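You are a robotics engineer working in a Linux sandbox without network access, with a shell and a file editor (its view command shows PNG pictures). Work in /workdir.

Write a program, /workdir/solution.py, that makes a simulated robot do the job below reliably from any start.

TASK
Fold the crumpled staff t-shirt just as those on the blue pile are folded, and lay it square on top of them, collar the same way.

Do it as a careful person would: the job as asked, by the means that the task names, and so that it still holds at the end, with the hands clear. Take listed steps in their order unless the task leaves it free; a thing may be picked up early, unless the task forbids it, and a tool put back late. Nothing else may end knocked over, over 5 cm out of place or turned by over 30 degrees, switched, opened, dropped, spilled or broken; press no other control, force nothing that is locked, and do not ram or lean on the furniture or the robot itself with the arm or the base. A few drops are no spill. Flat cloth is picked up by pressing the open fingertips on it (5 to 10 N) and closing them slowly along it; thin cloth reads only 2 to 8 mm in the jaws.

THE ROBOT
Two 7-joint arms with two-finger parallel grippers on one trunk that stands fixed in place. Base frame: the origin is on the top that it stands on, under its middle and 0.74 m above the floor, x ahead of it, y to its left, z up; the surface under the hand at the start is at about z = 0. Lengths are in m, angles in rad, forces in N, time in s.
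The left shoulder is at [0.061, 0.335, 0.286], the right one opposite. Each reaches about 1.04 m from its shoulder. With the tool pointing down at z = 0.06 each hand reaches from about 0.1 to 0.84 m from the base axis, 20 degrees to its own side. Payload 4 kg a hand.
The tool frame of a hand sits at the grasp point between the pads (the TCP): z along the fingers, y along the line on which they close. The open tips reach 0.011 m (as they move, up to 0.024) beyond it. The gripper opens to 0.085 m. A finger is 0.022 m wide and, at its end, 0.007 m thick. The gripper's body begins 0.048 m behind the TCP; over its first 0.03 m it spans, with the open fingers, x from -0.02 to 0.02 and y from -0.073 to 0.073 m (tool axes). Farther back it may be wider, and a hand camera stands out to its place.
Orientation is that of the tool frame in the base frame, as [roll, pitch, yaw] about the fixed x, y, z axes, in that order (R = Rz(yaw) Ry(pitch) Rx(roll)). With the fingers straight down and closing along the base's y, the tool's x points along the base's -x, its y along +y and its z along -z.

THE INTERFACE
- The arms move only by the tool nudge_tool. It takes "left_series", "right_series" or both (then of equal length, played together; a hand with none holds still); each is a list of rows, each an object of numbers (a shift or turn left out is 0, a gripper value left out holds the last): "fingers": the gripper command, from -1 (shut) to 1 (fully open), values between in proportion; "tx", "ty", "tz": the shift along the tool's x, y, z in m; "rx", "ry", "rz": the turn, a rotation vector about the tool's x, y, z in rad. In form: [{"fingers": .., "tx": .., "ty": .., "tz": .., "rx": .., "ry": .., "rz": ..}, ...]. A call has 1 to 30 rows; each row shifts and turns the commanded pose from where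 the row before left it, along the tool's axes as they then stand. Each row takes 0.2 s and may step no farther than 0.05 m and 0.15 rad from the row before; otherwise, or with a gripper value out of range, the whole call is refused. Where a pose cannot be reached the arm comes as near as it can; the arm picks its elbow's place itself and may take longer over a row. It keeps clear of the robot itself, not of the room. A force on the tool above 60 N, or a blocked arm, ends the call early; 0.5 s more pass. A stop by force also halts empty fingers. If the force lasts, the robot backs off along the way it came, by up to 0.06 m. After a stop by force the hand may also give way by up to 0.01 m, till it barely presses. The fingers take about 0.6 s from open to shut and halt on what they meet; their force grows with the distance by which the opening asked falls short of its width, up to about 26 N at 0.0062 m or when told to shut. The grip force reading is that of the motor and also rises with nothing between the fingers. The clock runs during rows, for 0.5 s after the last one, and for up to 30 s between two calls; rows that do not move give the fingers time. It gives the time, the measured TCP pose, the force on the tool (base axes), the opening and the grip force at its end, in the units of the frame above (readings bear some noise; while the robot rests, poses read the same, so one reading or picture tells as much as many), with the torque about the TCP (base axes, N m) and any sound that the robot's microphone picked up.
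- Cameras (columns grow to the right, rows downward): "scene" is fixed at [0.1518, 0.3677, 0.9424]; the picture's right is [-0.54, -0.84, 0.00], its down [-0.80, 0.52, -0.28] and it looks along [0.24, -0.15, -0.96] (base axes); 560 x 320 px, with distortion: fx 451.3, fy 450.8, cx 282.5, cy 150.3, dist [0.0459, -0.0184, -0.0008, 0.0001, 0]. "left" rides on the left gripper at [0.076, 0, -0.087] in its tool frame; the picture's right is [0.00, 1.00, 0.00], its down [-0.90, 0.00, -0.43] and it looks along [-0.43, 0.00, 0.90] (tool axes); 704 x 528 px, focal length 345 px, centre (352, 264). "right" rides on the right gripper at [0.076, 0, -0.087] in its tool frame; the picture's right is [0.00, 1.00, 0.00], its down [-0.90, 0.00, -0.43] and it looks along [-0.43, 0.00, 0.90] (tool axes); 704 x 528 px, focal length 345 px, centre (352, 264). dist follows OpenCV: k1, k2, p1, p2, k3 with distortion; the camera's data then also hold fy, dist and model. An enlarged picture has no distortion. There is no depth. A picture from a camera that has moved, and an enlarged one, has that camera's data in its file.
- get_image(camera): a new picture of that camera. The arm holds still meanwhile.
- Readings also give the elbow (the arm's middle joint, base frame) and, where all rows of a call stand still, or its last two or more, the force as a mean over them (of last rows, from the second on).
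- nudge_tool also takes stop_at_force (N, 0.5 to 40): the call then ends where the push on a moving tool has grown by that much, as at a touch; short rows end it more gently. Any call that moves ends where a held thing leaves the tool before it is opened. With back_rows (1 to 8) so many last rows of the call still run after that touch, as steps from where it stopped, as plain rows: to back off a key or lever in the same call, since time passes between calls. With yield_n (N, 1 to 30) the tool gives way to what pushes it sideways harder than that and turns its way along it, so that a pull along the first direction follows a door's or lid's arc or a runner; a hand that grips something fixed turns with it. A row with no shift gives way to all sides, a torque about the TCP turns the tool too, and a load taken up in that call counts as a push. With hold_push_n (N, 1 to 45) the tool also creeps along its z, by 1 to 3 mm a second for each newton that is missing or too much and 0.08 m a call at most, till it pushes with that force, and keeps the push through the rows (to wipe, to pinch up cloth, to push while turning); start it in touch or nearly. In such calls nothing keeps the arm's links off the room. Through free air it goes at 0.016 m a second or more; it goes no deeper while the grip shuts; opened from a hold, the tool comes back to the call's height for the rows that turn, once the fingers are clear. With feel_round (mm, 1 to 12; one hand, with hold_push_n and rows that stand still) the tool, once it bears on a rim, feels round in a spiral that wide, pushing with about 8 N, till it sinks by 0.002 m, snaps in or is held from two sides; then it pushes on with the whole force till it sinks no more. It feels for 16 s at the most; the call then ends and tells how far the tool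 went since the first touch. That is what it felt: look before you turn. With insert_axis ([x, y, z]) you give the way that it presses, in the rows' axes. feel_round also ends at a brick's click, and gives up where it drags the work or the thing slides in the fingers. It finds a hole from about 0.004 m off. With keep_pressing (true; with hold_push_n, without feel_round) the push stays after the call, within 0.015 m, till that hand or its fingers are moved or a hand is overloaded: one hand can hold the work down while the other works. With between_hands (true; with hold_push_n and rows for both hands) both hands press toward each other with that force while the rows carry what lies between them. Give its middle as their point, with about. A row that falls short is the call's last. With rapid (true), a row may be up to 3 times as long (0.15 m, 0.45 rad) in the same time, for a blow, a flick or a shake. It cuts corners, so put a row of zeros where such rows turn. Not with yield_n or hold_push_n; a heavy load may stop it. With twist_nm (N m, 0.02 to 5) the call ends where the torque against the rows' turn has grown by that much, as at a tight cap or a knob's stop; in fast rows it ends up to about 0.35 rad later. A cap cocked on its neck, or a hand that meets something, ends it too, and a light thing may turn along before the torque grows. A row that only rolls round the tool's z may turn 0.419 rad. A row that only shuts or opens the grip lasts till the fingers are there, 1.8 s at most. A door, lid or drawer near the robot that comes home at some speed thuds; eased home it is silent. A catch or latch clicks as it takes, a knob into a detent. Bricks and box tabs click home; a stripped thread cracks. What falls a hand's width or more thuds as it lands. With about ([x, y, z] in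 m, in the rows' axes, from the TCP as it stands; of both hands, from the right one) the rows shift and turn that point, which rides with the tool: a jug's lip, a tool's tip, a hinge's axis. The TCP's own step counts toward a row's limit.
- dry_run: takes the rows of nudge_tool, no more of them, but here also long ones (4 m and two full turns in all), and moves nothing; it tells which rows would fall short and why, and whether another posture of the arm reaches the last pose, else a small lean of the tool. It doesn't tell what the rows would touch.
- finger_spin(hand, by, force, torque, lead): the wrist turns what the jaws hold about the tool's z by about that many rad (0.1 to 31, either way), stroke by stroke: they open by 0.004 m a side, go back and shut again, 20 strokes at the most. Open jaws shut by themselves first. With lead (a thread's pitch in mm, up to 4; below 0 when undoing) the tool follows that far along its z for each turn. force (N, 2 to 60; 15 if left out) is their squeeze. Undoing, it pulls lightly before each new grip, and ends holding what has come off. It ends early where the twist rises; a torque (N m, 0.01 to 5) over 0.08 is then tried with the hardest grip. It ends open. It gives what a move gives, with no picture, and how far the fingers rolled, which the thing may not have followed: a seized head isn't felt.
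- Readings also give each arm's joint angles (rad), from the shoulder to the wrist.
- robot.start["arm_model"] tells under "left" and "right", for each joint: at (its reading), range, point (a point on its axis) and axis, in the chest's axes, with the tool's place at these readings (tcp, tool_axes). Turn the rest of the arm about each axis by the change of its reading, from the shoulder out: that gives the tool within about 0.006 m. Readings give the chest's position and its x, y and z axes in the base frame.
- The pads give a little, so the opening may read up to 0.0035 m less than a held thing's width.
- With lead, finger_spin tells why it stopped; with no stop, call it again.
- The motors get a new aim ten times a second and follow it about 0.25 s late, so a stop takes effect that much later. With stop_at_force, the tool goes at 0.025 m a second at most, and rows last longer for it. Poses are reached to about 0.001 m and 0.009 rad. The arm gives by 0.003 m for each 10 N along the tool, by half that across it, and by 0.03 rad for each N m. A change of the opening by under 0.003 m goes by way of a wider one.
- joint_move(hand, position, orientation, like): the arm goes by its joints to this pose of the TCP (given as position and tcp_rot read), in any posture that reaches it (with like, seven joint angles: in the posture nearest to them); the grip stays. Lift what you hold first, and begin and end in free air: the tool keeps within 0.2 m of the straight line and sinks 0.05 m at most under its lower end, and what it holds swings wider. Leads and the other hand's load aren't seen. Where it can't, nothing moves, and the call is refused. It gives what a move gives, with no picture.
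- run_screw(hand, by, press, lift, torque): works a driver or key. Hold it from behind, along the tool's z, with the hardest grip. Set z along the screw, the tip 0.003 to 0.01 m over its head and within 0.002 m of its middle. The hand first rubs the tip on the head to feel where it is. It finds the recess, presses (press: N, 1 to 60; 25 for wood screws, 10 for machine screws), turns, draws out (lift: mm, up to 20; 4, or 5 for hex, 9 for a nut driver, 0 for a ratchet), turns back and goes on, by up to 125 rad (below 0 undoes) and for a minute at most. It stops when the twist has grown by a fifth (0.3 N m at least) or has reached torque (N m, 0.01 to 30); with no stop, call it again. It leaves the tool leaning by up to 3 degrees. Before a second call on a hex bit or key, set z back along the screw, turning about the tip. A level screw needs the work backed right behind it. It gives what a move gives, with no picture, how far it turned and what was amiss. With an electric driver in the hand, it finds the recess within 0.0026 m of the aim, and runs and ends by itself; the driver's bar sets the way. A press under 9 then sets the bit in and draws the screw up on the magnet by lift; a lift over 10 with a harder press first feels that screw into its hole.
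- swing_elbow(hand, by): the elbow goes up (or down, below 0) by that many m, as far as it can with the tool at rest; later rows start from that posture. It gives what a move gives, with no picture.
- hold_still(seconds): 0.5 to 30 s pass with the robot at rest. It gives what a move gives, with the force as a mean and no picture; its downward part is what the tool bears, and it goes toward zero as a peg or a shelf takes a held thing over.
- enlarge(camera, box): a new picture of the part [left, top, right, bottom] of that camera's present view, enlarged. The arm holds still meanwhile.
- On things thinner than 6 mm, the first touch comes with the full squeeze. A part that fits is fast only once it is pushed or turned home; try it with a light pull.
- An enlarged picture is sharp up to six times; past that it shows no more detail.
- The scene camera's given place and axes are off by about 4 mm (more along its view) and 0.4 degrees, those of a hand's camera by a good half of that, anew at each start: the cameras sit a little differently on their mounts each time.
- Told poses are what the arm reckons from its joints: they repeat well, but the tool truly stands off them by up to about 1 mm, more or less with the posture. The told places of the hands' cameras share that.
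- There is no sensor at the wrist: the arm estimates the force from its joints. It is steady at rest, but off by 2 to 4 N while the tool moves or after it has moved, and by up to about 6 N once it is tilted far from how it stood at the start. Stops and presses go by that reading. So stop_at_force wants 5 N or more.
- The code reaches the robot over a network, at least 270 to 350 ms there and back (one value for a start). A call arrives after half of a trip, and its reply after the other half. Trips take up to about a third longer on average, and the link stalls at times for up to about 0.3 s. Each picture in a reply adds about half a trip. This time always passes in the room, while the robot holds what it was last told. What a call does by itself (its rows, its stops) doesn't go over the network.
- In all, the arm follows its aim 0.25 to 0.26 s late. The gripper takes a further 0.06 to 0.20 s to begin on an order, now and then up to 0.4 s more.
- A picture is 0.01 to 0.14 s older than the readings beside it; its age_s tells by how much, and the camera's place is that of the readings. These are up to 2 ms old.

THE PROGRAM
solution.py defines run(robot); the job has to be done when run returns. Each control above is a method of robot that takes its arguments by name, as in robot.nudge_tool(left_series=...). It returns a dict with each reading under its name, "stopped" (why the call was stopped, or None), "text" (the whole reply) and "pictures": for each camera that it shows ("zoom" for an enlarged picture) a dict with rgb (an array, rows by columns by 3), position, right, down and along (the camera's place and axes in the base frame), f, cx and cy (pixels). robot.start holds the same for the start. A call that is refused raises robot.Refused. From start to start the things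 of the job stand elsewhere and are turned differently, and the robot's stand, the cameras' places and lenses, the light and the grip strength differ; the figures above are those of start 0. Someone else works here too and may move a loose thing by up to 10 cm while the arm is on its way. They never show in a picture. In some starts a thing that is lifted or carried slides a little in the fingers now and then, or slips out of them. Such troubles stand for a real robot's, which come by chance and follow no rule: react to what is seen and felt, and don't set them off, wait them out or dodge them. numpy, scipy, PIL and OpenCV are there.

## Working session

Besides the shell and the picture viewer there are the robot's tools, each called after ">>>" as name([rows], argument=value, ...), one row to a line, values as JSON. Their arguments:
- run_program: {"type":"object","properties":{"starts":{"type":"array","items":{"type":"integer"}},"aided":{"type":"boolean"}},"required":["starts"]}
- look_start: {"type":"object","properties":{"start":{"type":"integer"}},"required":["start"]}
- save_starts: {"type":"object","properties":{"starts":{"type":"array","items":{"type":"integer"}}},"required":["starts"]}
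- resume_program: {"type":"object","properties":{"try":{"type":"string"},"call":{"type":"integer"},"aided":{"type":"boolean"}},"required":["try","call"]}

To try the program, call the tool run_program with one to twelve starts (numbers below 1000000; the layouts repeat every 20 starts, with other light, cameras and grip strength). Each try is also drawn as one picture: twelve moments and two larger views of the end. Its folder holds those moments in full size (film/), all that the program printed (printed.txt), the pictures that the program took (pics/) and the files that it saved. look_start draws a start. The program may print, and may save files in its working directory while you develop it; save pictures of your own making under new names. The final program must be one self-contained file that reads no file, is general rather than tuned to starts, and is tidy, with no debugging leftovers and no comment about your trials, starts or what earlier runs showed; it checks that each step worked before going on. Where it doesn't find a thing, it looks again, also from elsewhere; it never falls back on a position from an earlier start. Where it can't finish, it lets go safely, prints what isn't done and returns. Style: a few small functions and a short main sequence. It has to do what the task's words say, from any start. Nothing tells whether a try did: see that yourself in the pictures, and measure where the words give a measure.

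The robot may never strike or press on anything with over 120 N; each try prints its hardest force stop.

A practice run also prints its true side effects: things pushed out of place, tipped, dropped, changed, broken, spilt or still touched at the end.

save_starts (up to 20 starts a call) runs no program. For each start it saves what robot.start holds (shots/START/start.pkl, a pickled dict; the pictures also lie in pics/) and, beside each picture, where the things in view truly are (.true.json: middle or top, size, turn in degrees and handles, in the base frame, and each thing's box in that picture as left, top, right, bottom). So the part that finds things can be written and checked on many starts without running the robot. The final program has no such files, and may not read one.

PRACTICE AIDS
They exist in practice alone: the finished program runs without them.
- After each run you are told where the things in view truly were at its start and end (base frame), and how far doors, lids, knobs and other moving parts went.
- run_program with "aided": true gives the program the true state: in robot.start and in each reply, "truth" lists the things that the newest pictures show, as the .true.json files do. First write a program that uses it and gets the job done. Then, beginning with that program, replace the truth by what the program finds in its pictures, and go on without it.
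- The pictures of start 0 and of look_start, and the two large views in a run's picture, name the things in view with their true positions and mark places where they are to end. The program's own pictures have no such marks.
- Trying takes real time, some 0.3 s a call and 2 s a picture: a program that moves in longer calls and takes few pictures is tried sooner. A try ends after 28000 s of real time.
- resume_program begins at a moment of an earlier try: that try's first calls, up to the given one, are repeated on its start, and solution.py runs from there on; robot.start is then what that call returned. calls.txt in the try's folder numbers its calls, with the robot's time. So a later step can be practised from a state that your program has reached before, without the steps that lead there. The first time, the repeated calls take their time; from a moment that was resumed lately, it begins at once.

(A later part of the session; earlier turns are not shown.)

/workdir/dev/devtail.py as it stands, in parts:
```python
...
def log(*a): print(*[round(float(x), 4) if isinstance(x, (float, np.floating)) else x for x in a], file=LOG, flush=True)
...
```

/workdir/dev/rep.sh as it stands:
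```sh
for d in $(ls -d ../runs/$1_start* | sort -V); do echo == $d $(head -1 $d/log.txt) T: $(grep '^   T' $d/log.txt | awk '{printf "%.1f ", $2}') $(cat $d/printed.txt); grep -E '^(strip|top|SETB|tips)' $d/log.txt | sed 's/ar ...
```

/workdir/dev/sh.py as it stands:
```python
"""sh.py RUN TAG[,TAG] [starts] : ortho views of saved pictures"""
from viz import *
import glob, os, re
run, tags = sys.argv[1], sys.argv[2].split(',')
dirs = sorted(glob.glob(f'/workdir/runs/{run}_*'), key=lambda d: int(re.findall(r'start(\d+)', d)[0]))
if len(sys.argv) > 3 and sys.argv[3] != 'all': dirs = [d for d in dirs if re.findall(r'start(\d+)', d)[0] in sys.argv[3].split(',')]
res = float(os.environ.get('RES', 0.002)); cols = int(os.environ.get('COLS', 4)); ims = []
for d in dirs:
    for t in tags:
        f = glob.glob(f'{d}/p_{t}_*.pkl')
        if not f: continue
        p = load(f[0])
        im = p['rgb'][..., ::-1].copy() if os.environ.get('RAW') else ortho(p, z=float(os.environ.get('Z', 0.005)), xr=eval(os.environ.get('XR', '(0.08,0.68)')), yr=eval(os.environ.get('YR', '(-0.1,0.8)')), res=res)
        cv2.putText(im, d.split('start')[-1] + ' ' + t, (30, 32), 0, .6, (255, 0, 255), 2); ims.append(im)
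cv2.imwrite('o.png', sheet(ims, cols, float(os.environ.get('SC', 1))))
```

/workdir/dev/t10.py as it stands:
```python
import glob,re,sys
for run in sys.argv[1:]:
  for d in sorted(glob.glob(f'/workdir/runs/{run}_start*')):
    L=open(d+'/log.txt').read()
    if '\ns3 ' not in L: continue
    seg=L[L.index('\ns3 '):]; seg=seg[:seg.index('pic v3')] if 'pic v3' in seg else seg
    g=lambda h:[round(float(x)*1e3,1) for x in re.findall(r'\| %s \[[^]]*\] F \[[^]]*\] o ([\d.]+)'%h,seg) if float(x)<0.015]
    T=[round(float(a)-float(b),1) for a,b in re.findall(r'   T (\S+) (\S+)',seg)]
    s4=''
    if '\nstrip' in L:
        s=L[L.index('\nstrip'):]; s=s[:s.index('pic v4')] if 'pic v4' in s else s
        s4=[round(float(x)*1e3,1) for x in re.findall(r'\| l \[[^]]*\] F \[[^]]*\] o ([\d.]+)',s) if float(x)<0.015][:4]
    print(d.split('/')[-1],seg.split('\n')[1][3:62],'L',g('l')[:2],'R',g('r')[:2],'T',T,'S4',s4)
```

```bash
cd /workdir/dev; sh rep.sh 026; python3 t10.py 026 | sed 's/ T .*S4/ S4/'; python3 t4.py 026 'v3,v4,v4*' 79,81,82,83,84,85 0.0016 1; cp o.png o1.png;  python3 t4.py 026 'v3,v4,v4*' 86,87,88,89,90,91 0.0016 1; python3 -c "
import cv2,numpy as np; cv2.imwrite('o.png',np.hstack([cv2.imread('o1.png'),cv2.imread('o.png')]))"
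```

```text
== ../runs/026_start79 {} T: 3.2 3.0 2.8 3.1 3.9 4.2 4.3 5.1
tips [0.3859 0.0519] [(([0.3834, 0.0458]), 79.13411876401842)]
strip 0.3431 0.3153 0.5875 slant -0.0064 0.0011 -0.0084 (([0.4249, 0.2151]), -87.5, 0.9461663)
top [ 0.025  -0.1416 -0.0076  0.0134  3.2446] over 0.0078 0.0134 -0.0008 0.0147 [ 0.008 -0.016] (7.0, 0.9517069)
top [ 0.013  -0.1376 -0.0064  0.0089  0.8214] over 0.0089 0.0068 -0.0035 0.0143 [-0.002 -0.018] (0.0, 0.9726502)
== ../runs/026_start81 {'taut': 2.4} T: 0.8 0.7 1.2 2.1 2.8 3.4
tips [0.4006 0.0462] []
SETBACK fold sides: it found no way there; nothing moved
tips [0.4006 0.0462] []
strip 0.3353 0.3178 0.5859 slant 0.0022 -0.0136 0.0101 (([0.439 , 0.2093]), -93.5, 0.96666497)
top [ 0.02   -0.1311 -0.0091  0.0235  5.6716] over 0.0148 0.0235 -0.0073 0.0196 [-0.006  0.004] (0.0, 0.9503146)
top [ 0.011  -0.1313 -0.0088  0.0232  1.4593] over 0.0149 0.0232 -0.0065 0.02 [-0.008  0.   ] (0.0, 0.9628798)
== ../runs/026_start82 {} T: -0.1 -0.2 -0.3 -0.5 -0.2 -0.2 0.9 1.9
tips [0.3812 0.0516] [(([0.3854, 0.0427]), 76.31244321799339)]
strip 0.3526 0.3162 0.5785 slant -0.0005 -0.0111 0.0019 (([0.4489, 0.2166]), -94.5, 0.97861123)
top [ 0.023  -0.1325 -0.0092  0.0203  4.2097] over 0.0119 0.0203 -0.0063 0.0239 [0.012 0.018] (4.0, 0.9340908)
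top [ 0.016  -0.1328 -0.0091  0.014   0.5124] over 0.013 0.014 -0.007 0.0239 [0.006 0.016] (-2.0, 0.96418315)
top [ 0.011  -0.1315 -0.0095  0.0133  0.4447] over 0.0133 0.0115 -0.0068 0.0237 [0.002 0.016] (-4.5, 0.9648673)
== ../runs/026_start83 {'taut': 2.4} T: 0.0 0.3 0.7 0.4 0.3 0.3 0.5 0.5 1.7 3.1
tips [0.3842 0.0526] [(([0.3915, 0.0474]), 67.77921218875814)]
strip 0.3537 0.3055 0.5974 slant -0.0077 0.0057 -0.0067 (([0.4086, 0.2257]), -84.0, 0.92775023)
top [ 0.039  -0.1632  0.008   0.0301  4.8263] over -0.0014 0.0301 0.0203 0.0093 [ 0.024 -0.028] (15.5, 0.91610825)
top [ 0.026  -0.1561  0.0078  0.0249  1.2992] over -0.0019 0.0249 0.0148 0.0088 [ 0.012 -0.038] (6.0, 0.9648195)
top [ 0.022  -0.158   0.0113  0.023   0.5641] over -0.0014 0.023 0.0158 0.0071 [ 0.002 -0.042] (1.5, 0.962679)
top [ 0.02   -0.1586  0.0124  0.0209  0.6041] over -0.0013 0.0209 0.0157 0.0059 [-0.004 -0.044] (0.0, 0.96020913)
== ../runs/026_start84 {} T: -1.2 -1.4 -1.0 -0.3 -1.2 -0.8 0.0 0.6
tips [0.3811 0.0516] [(([0.4017, 0.0584]), 63.77241334245186)]
strip 0.35 0.3256 0.5859 slant 0.0004 -0.0139 0.0027 (([0.4464, 0.218 ]), -93.0, 0.9734196)
top [ 0.017  -0.1305 -0.0056  0.0103  5.7507] over 0.009 0.0103 0.0076 0.0146 [0.002 0.01 ] (6.0, 0.9352728)
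top [ 0.013  -0.1304 -0.0053  0.0096  0.872 ] over 0.0096 0.0079 0.0083 0.0142 [-0.004  0.008] (0.0, 0.963295)
== ../runs/026_start85 {'taut': 2.4} T: 2.8 3.2 3.5 3.7 3.5 3.6 4.0 4.9 5.7 Not done: the shirt does not lie neatly folded on the pile (fold onto pile: the left hand holds no cloth).
tips [0.3842 0.0521] []
strip 0.3494 0.3105 0.5911 slant -0.0037 -0.0006 0.0009 (([0.4534, 0.2294]), -90.0, 0.982403)
SETBACK fold onto pile: the left hand holds no cloth
strip 0.3583 0.3168 0.5939 slant 0.0009 0.0406 0.059 (([0.3528, 0.3083]), 6.0, 0.30304384)
SETBACK fold onto pile: it found no way there; nothing moved
strip 0.3583 0.3177 0.5939 slant 0.0007 0.0396 0.0573 (([0.3574, 0.3083]), 11.0, 0.2919742)
SETBACK fold onto pile: the left hand holds no cloth
== ../runs/026_start86 {} T: 0.4 0.5 -0.1 -0.2 0.5 0.6 0.5 1.5 1.9
tips [0.3871 0.0514] [(([0.3834, 0.0483]), 78.01072672590256)]
strip 0.3547 0.3153 0.5946 slant -0.0012 -0.0091 0.0015 (([0.4445, 0.2187]), -93.0, 0.9720766)
top [ 0.016  -0.1591  0.0115  0.0168  3.5786] over 0.0028 0.0168 0.016 0.0077 [ 0.008 -0.008] (4.5, 0.94723123)
top [ 0.013  -0.1555  0.0121  0.0163  1.1959] over 0.0027 0.0163 0.0148 0.0072 [ 0.004 -0.01 ] (1.5, 0.9652897)
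== ../runs/026_start87 {'taut': 2.4} T: -0.5 -0.6 -0.8 -0.5 -0.1 0.1 0.8 1.2 2.3
tips [0.3819 0.0525] [(([0.3892, 0.0554]), 75.47604479694658)]
strip 0.3456 0.3287 0.5833 slant 0.0033 -0.02 0.0087 (([0.4361, 0.2056]), -95.5, 0.9611447)
top [ 0.0039 -0.1305  0.0046  0.015   4.0384] over 0.003 0.015 0.0089 0.0101 [ 0.002 -0.01 ] (-2.0, 0.953563)
top [-0.0093 -0.1297  0.0158  0.0235  3.7531] over 0.0202 -0.0041 0.0235 0.0049 [-0.02 -0.02] (-3.5, 0.95256656)
== ../runs/026_start88 {} T: 1.4 1.5 1.8 2.0 2.1 2.3 3.4
tips [0.386  0.0518] [(([0.3866, 0.0432]), 64.5414554887051)]
strip 0.3492 0.3219 0.5845 slant -0.0025 -0.0109 -0.0057 (([0.4391, 0.2152]), -90.0, 0.97190326)
top [ 0.016  -0.1303 -0.0068  0.0181  4.0329] over 0.0147 0.0181 -0.0038 0.0216 [0.006 0.006] (7.0, 0.9487895)
top [ 0.012  -0.1311 -0.0067  0.0159  1.3832] over 0.0146 0.0159 -0.0034 0.0207 [0.004 0.004] (4.0, 0.96407723)
== ../runs/026_start89 {'taut': 2.4} T: -0.4 -0.6 -0.9 -0.6 -1.0 -0.7 -0.7 -0.5 0.4 1.1
tips [0.3795 0.0525] [(([0.364 , 0.0536]), 73.24603885509032)]
strip 0.3558 0.3206 0.5959 slant 0.0002 -0.0154 0.0004 (([0.4441, 0.2258]), -94.5, 0.9712014)
top [ 0.014  -0.1477  0.0054  0.0192  1.7506] over 0.0107 0.0063 0.0192 0.0096 [ 0.004 -0.006] (3.5, 0.9547204)
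== ../runs/026_start90 {} T: 0.2 0.1 -0.2 0.3 0.6 1.1 2.6
tips [0.3843 0.0524] [(([0.3916, 0.0457]), 75.59028495591215)]
strip 0.3407 0.3199 0.5928 slant -0.0014 -0.0144 -0.0046 (([0.4371, 0.2067]), -94.5, 0.97216827)
top [ 0.015  -0.1439  0.0134  0.0174  6.512 ] over -0.0016 0.0142 0.0174 0.0089 [ 0.006 -0.016] (2.5, 0.9291164)
top [ 0.012  -0.143   0.0133  0.02    3.3648] over -0.0017 0.0137 0.02 0.0086 [ 0.002 -0.02 ] (-2.0, 0.9624807)
top [ 0.009  -0.1431  0.0148  0.0212  0.7545] over -0.0012 0.0126 0.0212 0.0079 [ 0.   -0.02] (-4.5, 0.9656626)
== ../runs/026_start91 {'taut': 2.4} T: -0.3 -0.4 -0.6 -0.4 -0.1 -0.2 -0.3 0.1 0.2 0.8
tips [0.3794 0.0528] [(([0.3838, 0.0452]), 66.71421013282644)]
strip 0.3469 0.313 0.6025 slant -0.0016 -0.0065 0.0026 (([0.4393, 0.2169]), -90.0, 0.9628083)
top [ 0.036  -0.1562 -0.0003  0.0286  4.2426] over -0.0037 0.0286 0.0135 0.0081 [ 0.016 -0.014] (9.5, 0.94551355)
top [ 0.025  -0.1584  0.0019  0.027   0.3226] over -0.0036 0.027 0.0165 0.0068 [ 0.008 -0.016] (2.5, 0.96824217)
top [ 0.022  -0.1576 -0.0001  0.022  -0.3849] over -0.0038 0.022 0.0149 0.0068 [ 0.002 -0.018] (0.0, 0.96951276)
top [ 0.021  -0.1576  0.0003  0.0222 -0.5302] over -0.0037 0.0222 0.0149 0.0061 [ 0.002 -0.018] (0.0, 0.9695907)
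026_start79 [0.3834 0.0458] [0.3457 0.1112] 70.3082 [0.4123 0.4966] L [4.7, 4.4] R [6.1, 5.5] S4 [4.4, 4.4, 4.4, 4.0]
026_start81 [0.3914 0.0711] [0.3387 0.1214] 79.2315 [0.4555 0.4495] L [2.4, 1.9] R [6.5, 6.0] S4 [6.0, 4.3, 4.3, 4.3]
026_start82 [0.3854 0.0427] [0.3445 0.1069] 71.6271 [0.4003 0.4887] L [5.3, 4.8] R [4.4, 4.1] S4 [6.0, 4.1, 4.1, 4.1]
026_start83 [0.3915 0.0474] [0.3472 0.1082] 73.5845 [0.4345 0.4788] L [4.1, 4.1] R [7.1, 4.4] S4 [2.4, 5.4, 2.4, 2.4]
026_start84 [0.4017 0.0584] [0.3519 0.1137] 76.8098 [0.4057 0.4903] L [7.2, 3.3] R [5.7, 5.1] S4 [7.2, 3.9, 3.9, 3.9]
026_start85 [0.4009 0.0845] [0.342  0.1274] 83.1932 [0.434  0.4639] L [2.4, 2.4] R [4.8, 4.3] S4 [0.0, 0.0, 0.0, 0.0]
026_start86 [0.3834 0.0483] [0.3407 0.1095] 73.0649 [0.3928 0.4895] L [6.3, 3.3] R [5.6, 5.3] S4 [5.3, 2.3, 2.3, 2.3]
026_start87 [0.3892 0.0554] [0.3572 0.1252] 67.3556 [0.4241 0.4898] L [4.8, 3.9] R [5.3, 4.8] S4 [5.3, 4.8, 4.8, 4.8]
026_start88 [0.3866 0.0432] [0.337  0.0988] 76.637 [0.4215 0.4708] L [4.9, 4.9] R [5.2, 4.9] S4 [2.0, 6.5, 5.9, 5.9]
026_start89 [0.364  0.0536] [0.3221 0.1158] 72.4888 [0.4102 0.4874] L [5.6, 3.3] R [6.3, 3.6] S4 [7.9, 7.3, 7.3, 7.3]
026_start90 [0.3916 0.0457] [0.3584 0.115 ] 67.8499 [0.4237 0.4868] L [5.6, 3.5] R [6.6, 3.8] S4 [5.6, 4.9, 4.9, 4.9]
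026_start91 [0.3838 0.0452] [0.3342 0.1002] 76.8311 [0.4207 0.4915] L [4.3, 2.3] R [3.5, 3.5] S4 [4.1, 2.3, 2.3, 2.3]
```

View /workdir/dev/o.png

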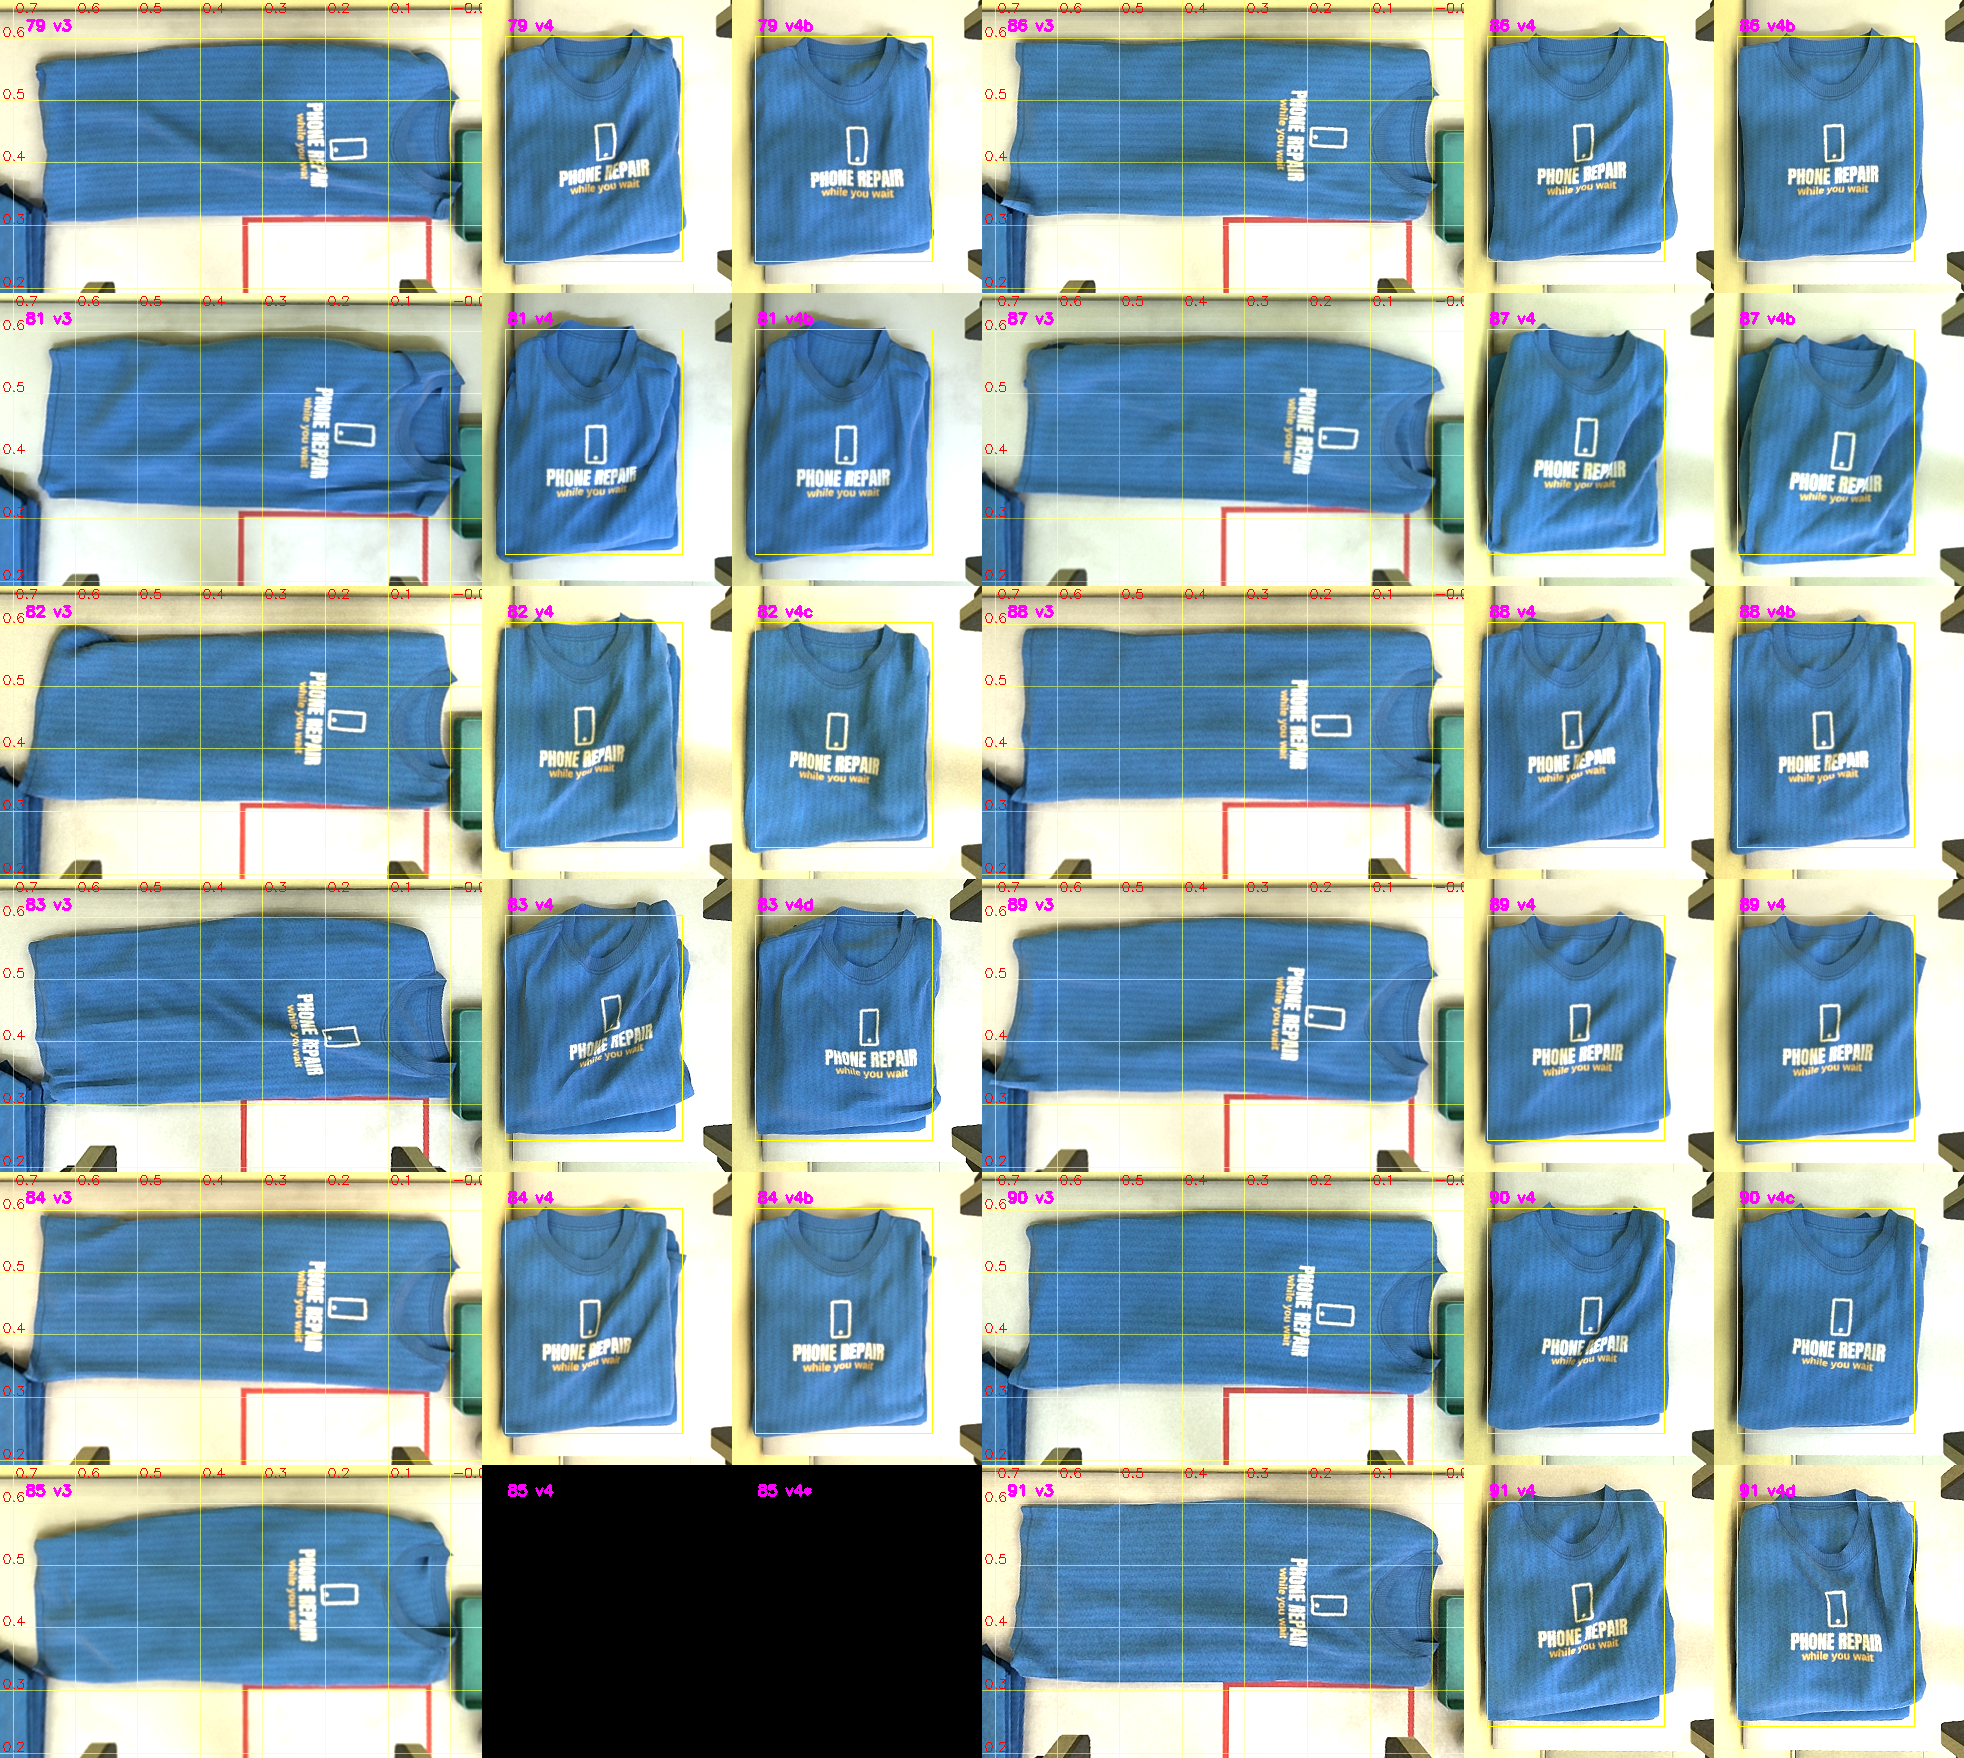

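```bash
cd /workdir/dev && sed -n '/^strip/,$p' ../runs/026_start85/log.txt | sed 's/ q \[[^]]*\]//g' | cut -c1-230 | head -40; sed -n '/^strip/,$p' ../runs/026_start84/log.txt | sed 's/ q \[[^]]*\]//g' | cut -c1-230 | head -12; ls ../runs/026_start85; XR='(0.2,0.66)' YR='(-0.1,0.75)' RES=0.0012 COLS=2 python3 sh.py 026 v2,v3,v3b,h3 85
```

```text
strip 0.3494 0.3105 0.5911 slant -0.0037 -0.0006 0.0009 (array([0.4534, 0.2294]), -90.0, 0.982403)
  [repose/fold_onto_pile] real 1246 t 162.8 | r [0.4602, -0.0796, 0.3003] F [0.3, 0.5, 0.4] o 0.0252 
  [repose/fold_onto_pile] real 1248 t 165.4 | l [0.4805, 0.4001, 0.3494] F [-0.7, -0.2, 2.5] o 0.0848 
  [pinch/fold_onto_pile] real 1251 t 168.7 | l [0.5639, 0.3529, 0.1365] F [-2.4, 0.6, 4.4] o 0.042 | r [0.3356, 0.3454, 0.1345] F [0.8, 1.7, -1.2] o 0.0424 
  pic h3
moved 3609 0.1782
  [pinch/fold_onto_pile] real 1264 t 171.5 | l [0.564, 0.353, 0.0375] F [-1.8, 1.8, 3.5] o 0.042 | r [0.3353, 0.3461, 0.0368] F [0.5, 1.6, -0.1] o 0.0424 
  [pinch/fold_onto_pile] real 1295 t 174.2 | l [0.565, 0.3529, 0.0351] F [-2.6, 0.8, 4.0] o 0.028 | r [0.3374, 0.3488, 0.0294] F [0.6, 2.3, 6.0] o 0.0284 
  [pinch/fold_onto_pile] real 1328 t 176.5 | l [0.5654, 0.3534, 0.0329] F [-1.8, 0.9, 3.5] o 0.0 | r [0.3388, 0.3482, 0.0301] F [1.0, 0.8, 6.8] o 0.0041 
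  [pinch/fold_onto_pile] real 1350 t 177.9 | l [0.5653, 0.3534, 0.0329] F [-1.2, 0.7, 3.8] o 0.0433 
  [pinch/fold_onto_pile] real 1365 t 178.9 | l [0.5582, 0.3526, 0.0661] F [-1.5, 1.9, 1.7] o 0.0433 
  [pinch/fold_onto_pile] real 1383 t 180.0 | l [0.5596, 0.3529, 0.0368] F [-2.6, 0.3, 3.3] o 0.0433 
  [pinch/fold_onto_pile] real 1413 t 181.9 | l [0.5606, 0.3531, 0.0343] F [-3.2, -0.1, 2.8] o 0.028 
  [pinch/fold_onto_pile] real 1439 t 183.4 | l [0.5605, 0.353, 0.033] F [-1.8, 0.1, 2.9] o 0.0 
  [pinch/fold_onto_pile] real 1462 t 184.9 | l [0.5605, 0.353, 0.0329] F [-2.3, -0.7, 2.7] o 0.0428 
  [pinch/fold_onto_pile] real 1482 t 185.9 | l [0.5521, 0.3534, 0.0664] F [-0.8, 0.3, 3.0] o 0.0428 
  [pinch/fold_onto_pile] real 1500 t 187.0 | l [0.5514, 0.3532, 0.0366] F [-1.6, -0.7, 3.1] o 0.0428 
  [pinch/fold_onto_pile] real 1530 t 188.8 | l [0.5523, 0.3529, 0.0345] F [-1.1, 0.6, 4.7] o 0.0288 
  [pinch/fold_onto_pile] real 1565 t 190.9 | l [0.5526, 0.3529, 0.0336] F [-1.5, 0.7, 4.8] o 0.0 
SETBACK fold onto pile: the left hand holds no cloth
  [let_go/<module>] real 1586 t 192.2 | l [0.5526, 0.3529, 0.0337] F [-0.8, 0.6, 4.3] o 0.0 | r [0.3388, 0.3483, 0.0301] F [1.1, 1.0, 6.6] o 0.0041 
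  [let_go/<module>] real 1601 t 193.2 | r [0.3388, 0.3483, 0.0301] F [0.6, 0.9, 6.3] o 0.0041 
  [let_go/<module>] real 1637 t 197.0 | l [0.5528, 0.3528, 0.1987] F [-0.4, 1.0, 3.0] o 0.026 | r [0.3378, 0.3475, 0.1938] F [0.5, 2.5, -0.6] o 0.026 
  [look/fold_onto_pile] real 1640 t 200.3 | l [0.5527, 0.3528, 0.2591] F [-2.7, 3.0, 2.2] o 0.026 | r [0.3375, 0.3464, 0.2461] F [-0.4, 1.7, 0.1] o 0.026 
  pic v3b
strip 0.3583 0.3168 0.5939 slant 0.0009 0.0406 0.059 (array([0.3528, 0.3083]), 6.0, 0.30304384)
SETBACK fold onto pile: it found no way there; nothing moved
  [let_go/<module>] real 1645 t 202.7 | l [0.5527, 0.3527, 0.2589] F [-2.3, 2.3, 2.3] o 0.026 | r [0.3375, 0.3465, 0.246] F [-0.2, 1.7, 0.1] o 0.026 
  [let_go/<module>] real 1648 t 204.2 | l [0.5527, 0.3528, 0.2589] F [-2.3, 1.4, 2.5] o 0.026 | r [0.3375, 0.3465, 0.246] F [-0.3, 1.5, 0.0] o 0.026 
  [look/fold_onto_pile] real 1650 t 205.8 | l [0.5527, 0.3528, 0.2589] F [-3.2, 1.4, 2.7] o 0.026 | r [0.3377, 0.3446, 0.2557] F [0.3, 2.0, -0.8] o 0.026 
  pic v3c
strip 0.3583 0.3177 0.5939 slant 0.0007 0.0396 0.0573 (array([0.3574, 0.3083]), 11.0, 0.2919742)
  [repose/fold_onto_pile] real 1656 t 210.9 | r [0.4597, -0.0804, 0.2999] F [-0.1, 1.6, 1.0] o 0.026 
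  [repose/fold_onto_pile] real 1659 t 213.5 | l [0.4797, 0.3997, 0.35] F [0.0, 0.6, 1.7] o 0.026 
  [pinch/fold_onto_pile] real 1663 t 217.4 | l [0.5667, 0.3564, 0.1369] F [-1.8, 1.2, 3.4] o 0.0428 | r [0.3415, 0.3582, 0.1373] F [0.2, 2.1, -0.1] o 0.0428 
  pic h3b
moved 3547 0.1226
  [pinch/fold_onto_pile] real 1678 t 220.3 | l [0.5663, 0.3583, 0.0359] F [-0.2, 0.6, 2.0] o 0.0428 | r [0.3412, 0.3591, 0.0362] F [0.0, 1.6, -0.7] o 0.0428 
  [pinch/fold_onto_pile] real 1716 t 222.8 | l [0.5687, 0.3581, 0.0318] F [-2.5, 0.9, 5.3] o 0.028 | r [0.3456, 0.3615, 0.0295] F [1.2, -0.1, 7.9] o 0.0265 
  [pinch/fold_onto_pile] real 1954 t 233.6 | l [0.5698, 0.3579, 0.0287] F [-1.0, 1.1, 6.6] o 0.0004 | r [0.3453, 0.3625, 0.0298] F [1.0, 1.0, 7.6] o 0.0048 
strip 0.35 0.3256 0.5859 slant 0.0004 -0.0139 0.0027 (array([0.4464, 0.218 ]), -93.0, 0.9734196)
  [repose/fold_onto_pile] real 1221 t 159.4 | r [0.46, -0.0801, 0.3003] F [-0.9, -0.2, 0.5] o 0.0261 
  [repose/fold_onto_pile] real 1223 t 162.7 | l [0.4795, 0.4001, 0.3497] F [-1.0, 1.3, 0.5] o 0.0852 
  [pinch/fold_onto_pile] real 1226 t 165.9 | l [0.5601, 0.3491, 0.1375] F [-0.5, 0.3, 1.1] o 0.0429 | r [0.3493, 0.35, 0.1361] F [0.0, -0.8, -0.5] o 0.0429 
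  pic h3
moved 3684 0.1365
  [pinch/fold_onto_pile] real 1235 t 168.2 | l [0.5602, 0.3494, 0.036] F [0.9, 0.4, -0.1] o 0.0429 | r [0.35, 0.3502, 0.0368] F [-0.7, -1.0, 0.0] o 0.0429 
  [pinch/fold_onto_pile] real 1269 t 170.4 | l [0.5636, 0.3492, 0.0283] F [-1.1, 0.6, 5.7] o 0.0285 | r [0.353, 0.3514, 0.0286] F [-0.8, -2.6, 6.9] o 0.0279 
  [pinch/fold_onto_pile] real 1414 t 177.1 | l [0.5652, 0.3493, 0.0286] F [-0.1, -0.2, 6.6] o 0.0072 | r [0.3537, 0.352, 0.0291] F [-0.2, -2.2, 6.9] o 0.0063 
  [fold_onto_pile/<module>] real 1502 t 181.5 | l [0.5611, 0.1012, 0.2219] F [-1.5, 1.1, -1.8] o 0.0039 | r [0.35, 0.1004, 0.2178] F [0.7, 0.3, 0.3] o 0.0036 
  [fold_onto_pile/<module>] real 1595 t 186.5 | l [0.5625, 0.5489, 0.084] F [-0.4, 0.6, 0.8] o 0.0039 | r [0.3528, 0.5495, 0.086] F [-0.9, -0.7, -0.7] o 0.0036 
  [fold_onto_pile/<module>] real 1656 t 189.9 | l [0.3819, 0.6907, 0.0853] F [-0.2, 1.0, -0.1] o 0.0039 | r [0.2248, 0.5505, 0.0848] F [-1.2, -1.1, -0.5] o 0.0036 
calls.txt
film
film.png
log.txt
p_h0_left.pkl
p_h1_left.pkl
p_h2_left.pkl
p_h3_left.pkl
p_h3b_left.pkl
p_v0_left.pkl
p_v1_left.pkl
p_v2_left.pkl
p_v3_left.pkl
p_v3b_left.pkl
p_v3c_left.pkl
p_vp_left.pkl
p_vs_left.pkl
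p_vsb_left.pkl
p_vsc_left.pkl
pics
printed.txt
solution.py
```

View /workdir/dev/o.png

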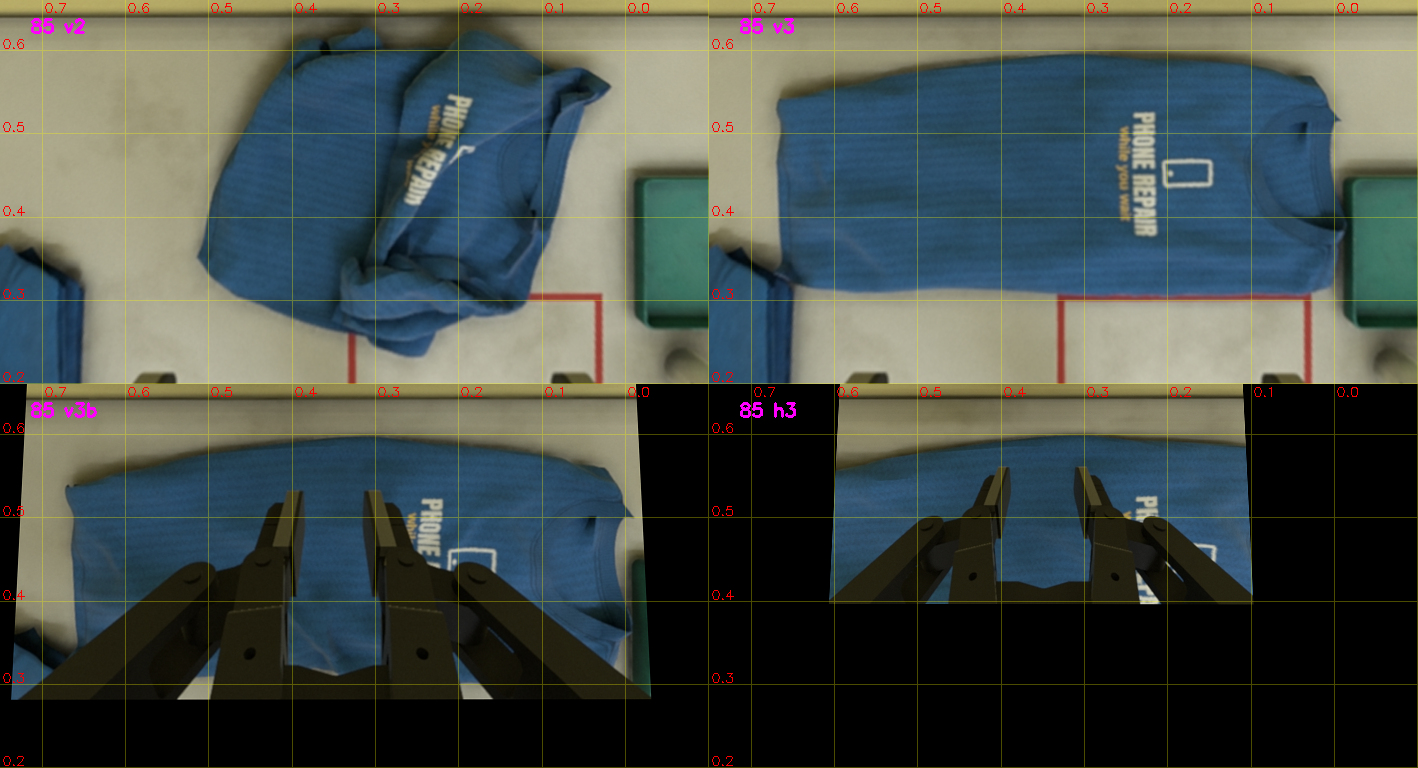

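```bash
cd /workdir/dev && cat > t13.py <<'E'
import glob,re,sys,numpy as np
step,h=sys.argv[1],sys.argv[2]; out=[]
for run in sys.argv[3:]:
  for d in sorted(glob.glob(f'/workdir/runs/{run}_start*')):
    L=[l for l in open(d+'/log.txt') if f'[pinch/{step}]' in l][:4]
    if len(L)<4: continue
    try: R=[re.findall(r'\| %s (\[[^]]*\]) F (\[[^]]*\]) o ([\d.]+)'%h,l)[0] for l in L]
    except IndexError: continue
    P=[eval(r[0]) for r in R]; F=[eval(r[1]) for r in R]; o=float(R[3][2])*1e3
    out.append((o,d.split('/')[-1],F[0][2],F[1][2],F[2][2],F[3][2],P[1][2]*1e3,P[2][2]*1e3,P[3][2]*1e3,P[1][0]))
for r in sorted(out): print('%.1f %s  Fz hover %.1f down %.1f press %.1f shut %.1f  z %.1f %.1f %.1f x %.3f'%r)
E
python3 t13.py fold_onto_pile l 022 025 026; echo; python3 t13.py turn_over r 022 025 026; grep -A3 -B3 "v3b" ../runs/026_start85/log.txt | head -0; sed -n 70,80p ../runs/026_start85/calls.txt | cut -c1-250
```

```text
0.0 026_start85  Fz hover 4.4 down 3.5 press 4.0 shut 3.5  z 37.5 35.1 32.9 x 0.564
1.9 025_start73  Fz hover 2.1 down 1.7 press 6.1 shut 6.9  z 37.0 29.7 29.7 x 0.567
2.0 026_start88  Fz hover -0.5 down 1.1 press 6.2 shut 7.5  z 36.8 29.2 29.4 x 0.557
2.3 025_start67  Fz hover 2.0 down 1.0 press 7.3 shut 7.9  z 36.3 28.5 28.5 x 0.577
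2.3 025_start70  Fz hover 0.4 down -1.0 press 7.1 shut 6.5  z 36.9 30.2 30.2 x 0.559
2.4 026_start83  Fz hover 0.2 down 0.5 press 6.5 shut 8.3  z 36.0 27.0 27.5 x 0.571
2.9 025_start69  Fz hover 3.3 down 2.0 press 6.8 shut 8.0  z 36.2 29.2 29.4 x 0.566
3.6 025_start76  Fz hover 0.1 down 0.7 press 5.4 shut 6.7  z 36.2 28.7 29.0 x 0.562
4.1 026_start91  Fz hover 1.3 down 0.3 press 6.5 shut 7.8  z 36.5 27.6 27.4 x 0.576
4.4 022_start66  Fz hover -1.1 down 0.0 press 6.2 shut 7.7  z 35.2 27.8 28.1 x 0.574
4.4 026_start79  Fz hover 0.0 down 1.3 press 7.7 shut 7.2  z 36.3 29.5 29.7 x 0.560
4.5 025_start78  Fz hover 0.1 down 0.1 press 6.6 shut 7.9  z 36.5 29.8 30.0 x 0.555
4.6 022_start57  Fz hover 0.6 down 2.5 press 6.1 shut 7.5  z 36.0 30.8 30.6 x 0.557
4.9 022_start58  Fz hover 0.2 down -0.7 press 7.1 shut 7.1  z 36.9 29.3 29.8 x 0.555
5.1 022_start59  Fz hover -1.8 down -1.6 press 5.5 shut 7.8  z 36.5 28.5 28.8 x 0.573
5.1 022_start61  Fz hover 1.6 down 3.3 press 7.3 shut 7.0  z 36.2 31.1 31.3 x 0.543
5.2 022_start62  Fz hover 0.7 down 0.4 press 6.2 shut 7.0  z 36.3 28.0 28.2 x 0.564
5.3 025_start74  Fz hover 2.8 down 3.4 press 6.9 shut 7.9  z 36.7 29.6 29.7 x 0.561
5.3 026_start86  Fz hover 0.6 down -2.2 press 6.4 shut 8.5  z 35.7 29.0 29.5 x 0.568
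5.3 026_start87  Fz hover 0.8 down 0.5 press 7.5 shut 6.8  z 36.9 31.0 30.8 x 0.557
5.6 026_start90  Fz hover 1.1 down 1.2 press 6.2 shut 7.3  z 36.5 30.3 30.9 x 0.565
6.0 025_start68  Fz hover 1.1 down 1.0 press 5.4 shut 9.7  z 37.2 29.0 29.3 x 0.557
6.0 026_start81  Fz hover 1.5 down 3.3 press 3.7 shut 7.0  z 36.2 30.2 30.2 x 0.559
6.0 026_start82  Fz hover 0.3 down 0.4 press 6.8 shut 7.2  z 36.9 31.4 31.6 x 0.551
6.8 025_start77  Fz hover 0.6 down 0.4 press 6.6 shut 7.4  z 35.7 29.0 29.4 x 0.565
6.9 025_start75  Fz hover -0.5 down 0.1 press 6.9 shut 7.9  z 36.4 29.3 29.9 x 0.559
7.1 025_start72  Fz hover -0.4 down -0.7 press 5.6 shut 6.5  z 36.7 29.1 29.9 x 0.564
7.2 026_start84  Fz hover 1.1 down -0.1 press 5.7 shut 6.6  z 36.0 28.3 28.6 x 0.560
7.6 022_start55  Fz hover 1.7 down 1.6 press 7.1 shut 8.2  z 36.2 29.6 30.3 x 0.553
7.6 025_start71  Fz hover -0.1 down -1.5 press 7.5 shut 6.6  z 36.7 29.2 29.4 x 0.566
7.7 022_start64  Fz hover 0.0 down -0.5 press 8.8 shut 6.9  z 36.9 29.4 30.5 x 0.554
7.9 026_start89  Fz hover -0.6 down -0.5 press 7.1 shut 7.8  z 36.5 28.9 29.7 x 0.569
8.1 022_start56  Fz hover 0.5 down 1.5 press 7.3 shut 7.2  z 36.8 29.4 30.1 x 0.557
8.4 022_start65  Fz hover -1.0 down -0.8 press 7.8 shut 7.2  z 36.8 29.6 30.2 x 0.551

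2.0 022_start56  Fz hover 1.1 down 1.4 press 7.1 shut 7.3  z 32.5 27.7 28.4 x 0.566
3.2 022_start59  Fz hover 0.3 down 1.5 press 6.0 shut 6.6  z 32.0 28.1 28.8 x 0.576
3.3 026_start89  Fz hover -1.2 down -0.4 press 7.1 shut 7.1  z 30.5 26.5 27.0 x 0.549
3.5 026_start91  Fz hover 1.2 down 1.2 press 7.6 shut 7.3  z 31.9 27.4 27.8 x 0.559
4.0 025_start67  Fz hover -0.2 down 0.8 press 6.3 shut 7.6  z 32.6 27.8 28.4 x 0.570
4.0 025_start76  Fz hover 0.1 down -0.8 press 6.5 shut 6.7  z 32.6 27.8 27.8 x 0.571
4.1 025_start72  Fz hover 0.3 down 0.0 press 6.0 shut 6.6  z 31.1 26.9 27.3 x 0.561
4.1 026_start82  Fz hover -2.6 down 0.5 press 9.0 shut 6.9  z 31.9 27.5 28.3 x 0.566
4.2 025_start73  Fz hover 1.6 down 1.3 press 7.4 shut 8.0  z 31.9 28.3 28.7 x 0.563
4.3 022_start58  Fz hover 0.2 down -0.8 press 5.7 shut 7.1  z 31.7 26.0 26.7 x 0.550
4.3 026_start88  Fz hover 1.7 down 1.9 press 5.7 shut 6.7  z 31.3 26.8 27.3 x 0.551
4.4 025_start77  Fz hover -0.1 down 1.2 press 6.7 shut 7.9  z 33.6 27.2 27.6 x 0.566
4.5 022_start64  Fz hover -1.0 down -0.2 press 6.3 shut 6.8  z 33.3 27.8 28.1 x 0.564
4.5 025_start78  Fz hover -0.1 down 0.8 press 6.7 shut 7.7  z 32.2 26.3 26.9 x 0.548
4.6 025_start74  Fz hover 0.0 down -1.7 press 6.8 shut 6.5  z 30.8 25.2 25.8 x 0.544
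4.7 026_start79  Fz hover 1.4 down 0.8 press 6.8 shut 8.1  z 32.7 26.3 27.2 x 0.575
5.1 022_start61  Fz hover 0.3 down 0.8 press 6.5 shut 6.9  z 32.7 27.6 27.7 x 0.571
5.3 022_start57  Fz hover 1.1 down 1.7 press 7.4 shut 7.5  z 33.0 26.7 27.2 x 0.561
5.5 022_start54  Fz hover -2.5 down -2.0 press 7.1 shut 7.6  z 32.1 29.2 29.7 x 0.562
5.6 022_start66  Fz hover 0.5 down 0.7 press 7.3 shut 7.3  z 31.6 27.5 27.5 x 0.572
5.9 022_start62  Fz hover 0.0 down -0.1 press 6.5 shut 6.9  z 32.4 27.9 28.6 x 0.548
5.9 026_start86  Fz hover 0.8 down 1.1 press 6.4 shut 7.0  z 31.5 27.9 28.5 x 0.571
5.9 026_start90  Fz hover 0.5 down 2.3 press 5.0 shut 6.6  z 31.7 26.4 26.7 x 0.549
6.0 026_start85  Fz hover -0.2 down -0.3 press 7.2 shut 6.9  z 32.8 27.7 27.9 x 0.563
6.1 022_start63  Fz hover -1.1 down -0.2 press 8.2 shut 6.4  z 32.4 28.4 28.8 x 0.570
6.1 025_start71  Fz hover -0.1 down -0.8 press 7.3 shut 6.8  z 32.3 28.0 28.4 x 0.561
6.3 026_start84  Fz hover 0.6 down 0.4 press 7.1 shut 7.4  z 33.1 27.4 28.1 x 0.564
6.4 026_start87  Fz hover 2.1 down 0.2 press 6.5 shut 6.4  z 32.4 27.4 27.8 x 0.561
6.5 022_start55  Fz hover -0.1 down 1.1 press 6.5 shut 6.7  z 31.8 26.7 27.2 x 0.553
6.5 026_start83  Fz hover 1.2 down -0.3 press 7.0 shut 7.3  z 32.5 27.5 27.8 x 0.565
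6.7 025_start69  Fz hover 0.1 down -0.5 press 6.3 shut 6.5  z 32.2 26.3 27.0 x 0.552
6.7 026_start81  Fz hover -0.3 down -0.2 press 7.2 shut 6.8  z 30.8 27.7 28.4 x 0.539
6.8 025_start68  Fz hover 1.3 down 1.9 press 6.2 shut 6.8  z 32.5 26.1 27.1 x 0.553
6.9 025_start70  Fz hover -0.1 down -0.2 press 6.8 shut 6.8  z 32.7 27.2 28.3 x 0.564
6.9 025_start75  Fz hover 1.3 down -0.2 press 8.1 shut 7.7  z 31.7 28.4 29.0 x 0.563
7.1 022_start65  Fz hover 1.0 down 0.6 press 6.2 shut 7.4  z 32.5 27.2 27.4 x 0.562
70 187.0 s nudge_tool
71 188.8 s nudge_tool
72 190.9 s nudge_tool
73 192.2 s hold_still
74 193.2 s nudge_tool
75 197.0 s nudge_tool
76 200.3 s nudge_tool
77 200.7 s get_image
78 202.7 s hold_still
79 204.2 s nudge_tool
80 205.8 s nudge_tool
```

```bash
cd /workdir/dev && for r in 026_start87 025_start73 026_start84 026_start91; do echo $r; sed -n '/^top/,$p' ../runs/$r/log.txt | grep -E 'slide|look' | sed 's/ q \[[^]]*\]//g' | cut -c1-130 | head -6; done; python3 t4.py 026 'v4,v4b,v4c,v4d' 87,91,83 0.001 1
```

```text
026_start87
  [slide/square_up] real 1801 t 207.6 | l [0.0622, 0.7002, 0.0725] F [-0.3, -0.1, 2.9] o 0.026 
  [slide/square_up] real 1825 t 209.0 | l [0.0623, 0.6997, 0.0715] F [-1.6, -1.2, 3.6] o 0.026 
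  [slide/square_up] real 1902 t 211.2 | l [0.0497, 0.6999, 0.0695] F [-0.8, -0.8, 2.5] o 0.0244 
  [slide/square_up] real 1928 t 213.5 | l [0.0573, 0.6931, 0.1083] F [0.1, -0.6, -0.3] o 0.026 
  [look/square_up] real 1933 t 216.0 | l [0.1965, 0.7406, 0.39] F [-0.1, -0.3, -0.7] o 0.0851 
025_start73
  [slide/square_up] real 1965 t 205.3 | l [0.0549, 0.6995, 0.0744] F [2.1, -0.8, 2.3] o 0.0251 
  [slide/square_up] real 2033 t 206.7 | l [0.0546, 0.6994, 0.073] F [0.9, -1.7, 2.5] o 0.0251 
  [slide/square_up] real 2088 t 208.3 | l [0.0427, 0.7003, 0.0723] F [1.4, -1.9, 3.1] o 0.0251 
  [slide/square_up] real 2102 t 209.3 | l [0.0493, 0.692, 0.1096] F [-0.3, 1.1, -0.6] o 0.0251 
  [look/square_up] real 2109 t 211.8 | l [0.1921, 0.7405, 0.3897] F [-0.3, 0.3, -0.6] o 0.0851 
026_start84
  [slide/square_up] real 1965 t 213.2 | l [0.0765, 0.698, 0.0728] F [1.0, -0.2, 10.2] o 0.0273 
  [slide/square_up] real 1990 t 214.6 | l [0.0767, 0.6978, 0.0734] F [-0.3, 1.2, 6.9] o 0.0264 
  [slide/square_up] real 2034 t 217.0 | l [0.0588, 0.6964, 0.0739] F [-1.3, 1.1, 4.1] o 0.0252 
  [slide/square_up] real 2049 t 218.1 | l [0.0665, 0.6884, 0.1111] F [-1.7, 1.0, -0.4] o 0.0252 
  [look/square_up] real 2055 t 221.4 | l [0.1951, 0.7416, 0.3893] F [-0.5, 0.9, 0.3] o 0.0849 
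026_start91
  [slide/square_up] real 1935 t 211.4 | l [0.0897, 0.6795, 0.0778] F [0.8, -0.4, 1.4] o 0.0261 
  [slide/square_up] real 1955 t 212.9 | l [0.0897, 0.6799, 0.0756] F [-0.4, 0.2, 3.8] o 0.0261 
  [slide/square_up] real 2010 t 215.9 | l [0.0536, 0.6798, 0.0728] F [0.2, 1.0, 2.0] o 0.0261 
  [slide/square_up] real 2028 t 217.0 | l [0.0602, 0.6728, 0.1105] F [-0.9, 1.3, 1.5] o 0.0261 
  [look/square_up] real 2035 t 219.4 | l [0.1949, 0.739, 0.3911] F [-0.5, 1.1, 1.4] o 0.0853 
  [slide/square_up] real 2047 t 223.3 | l [0.0804, 0.6793, 0.0769] F [1.0, 1.4, 1.1] o 0.0255 
```

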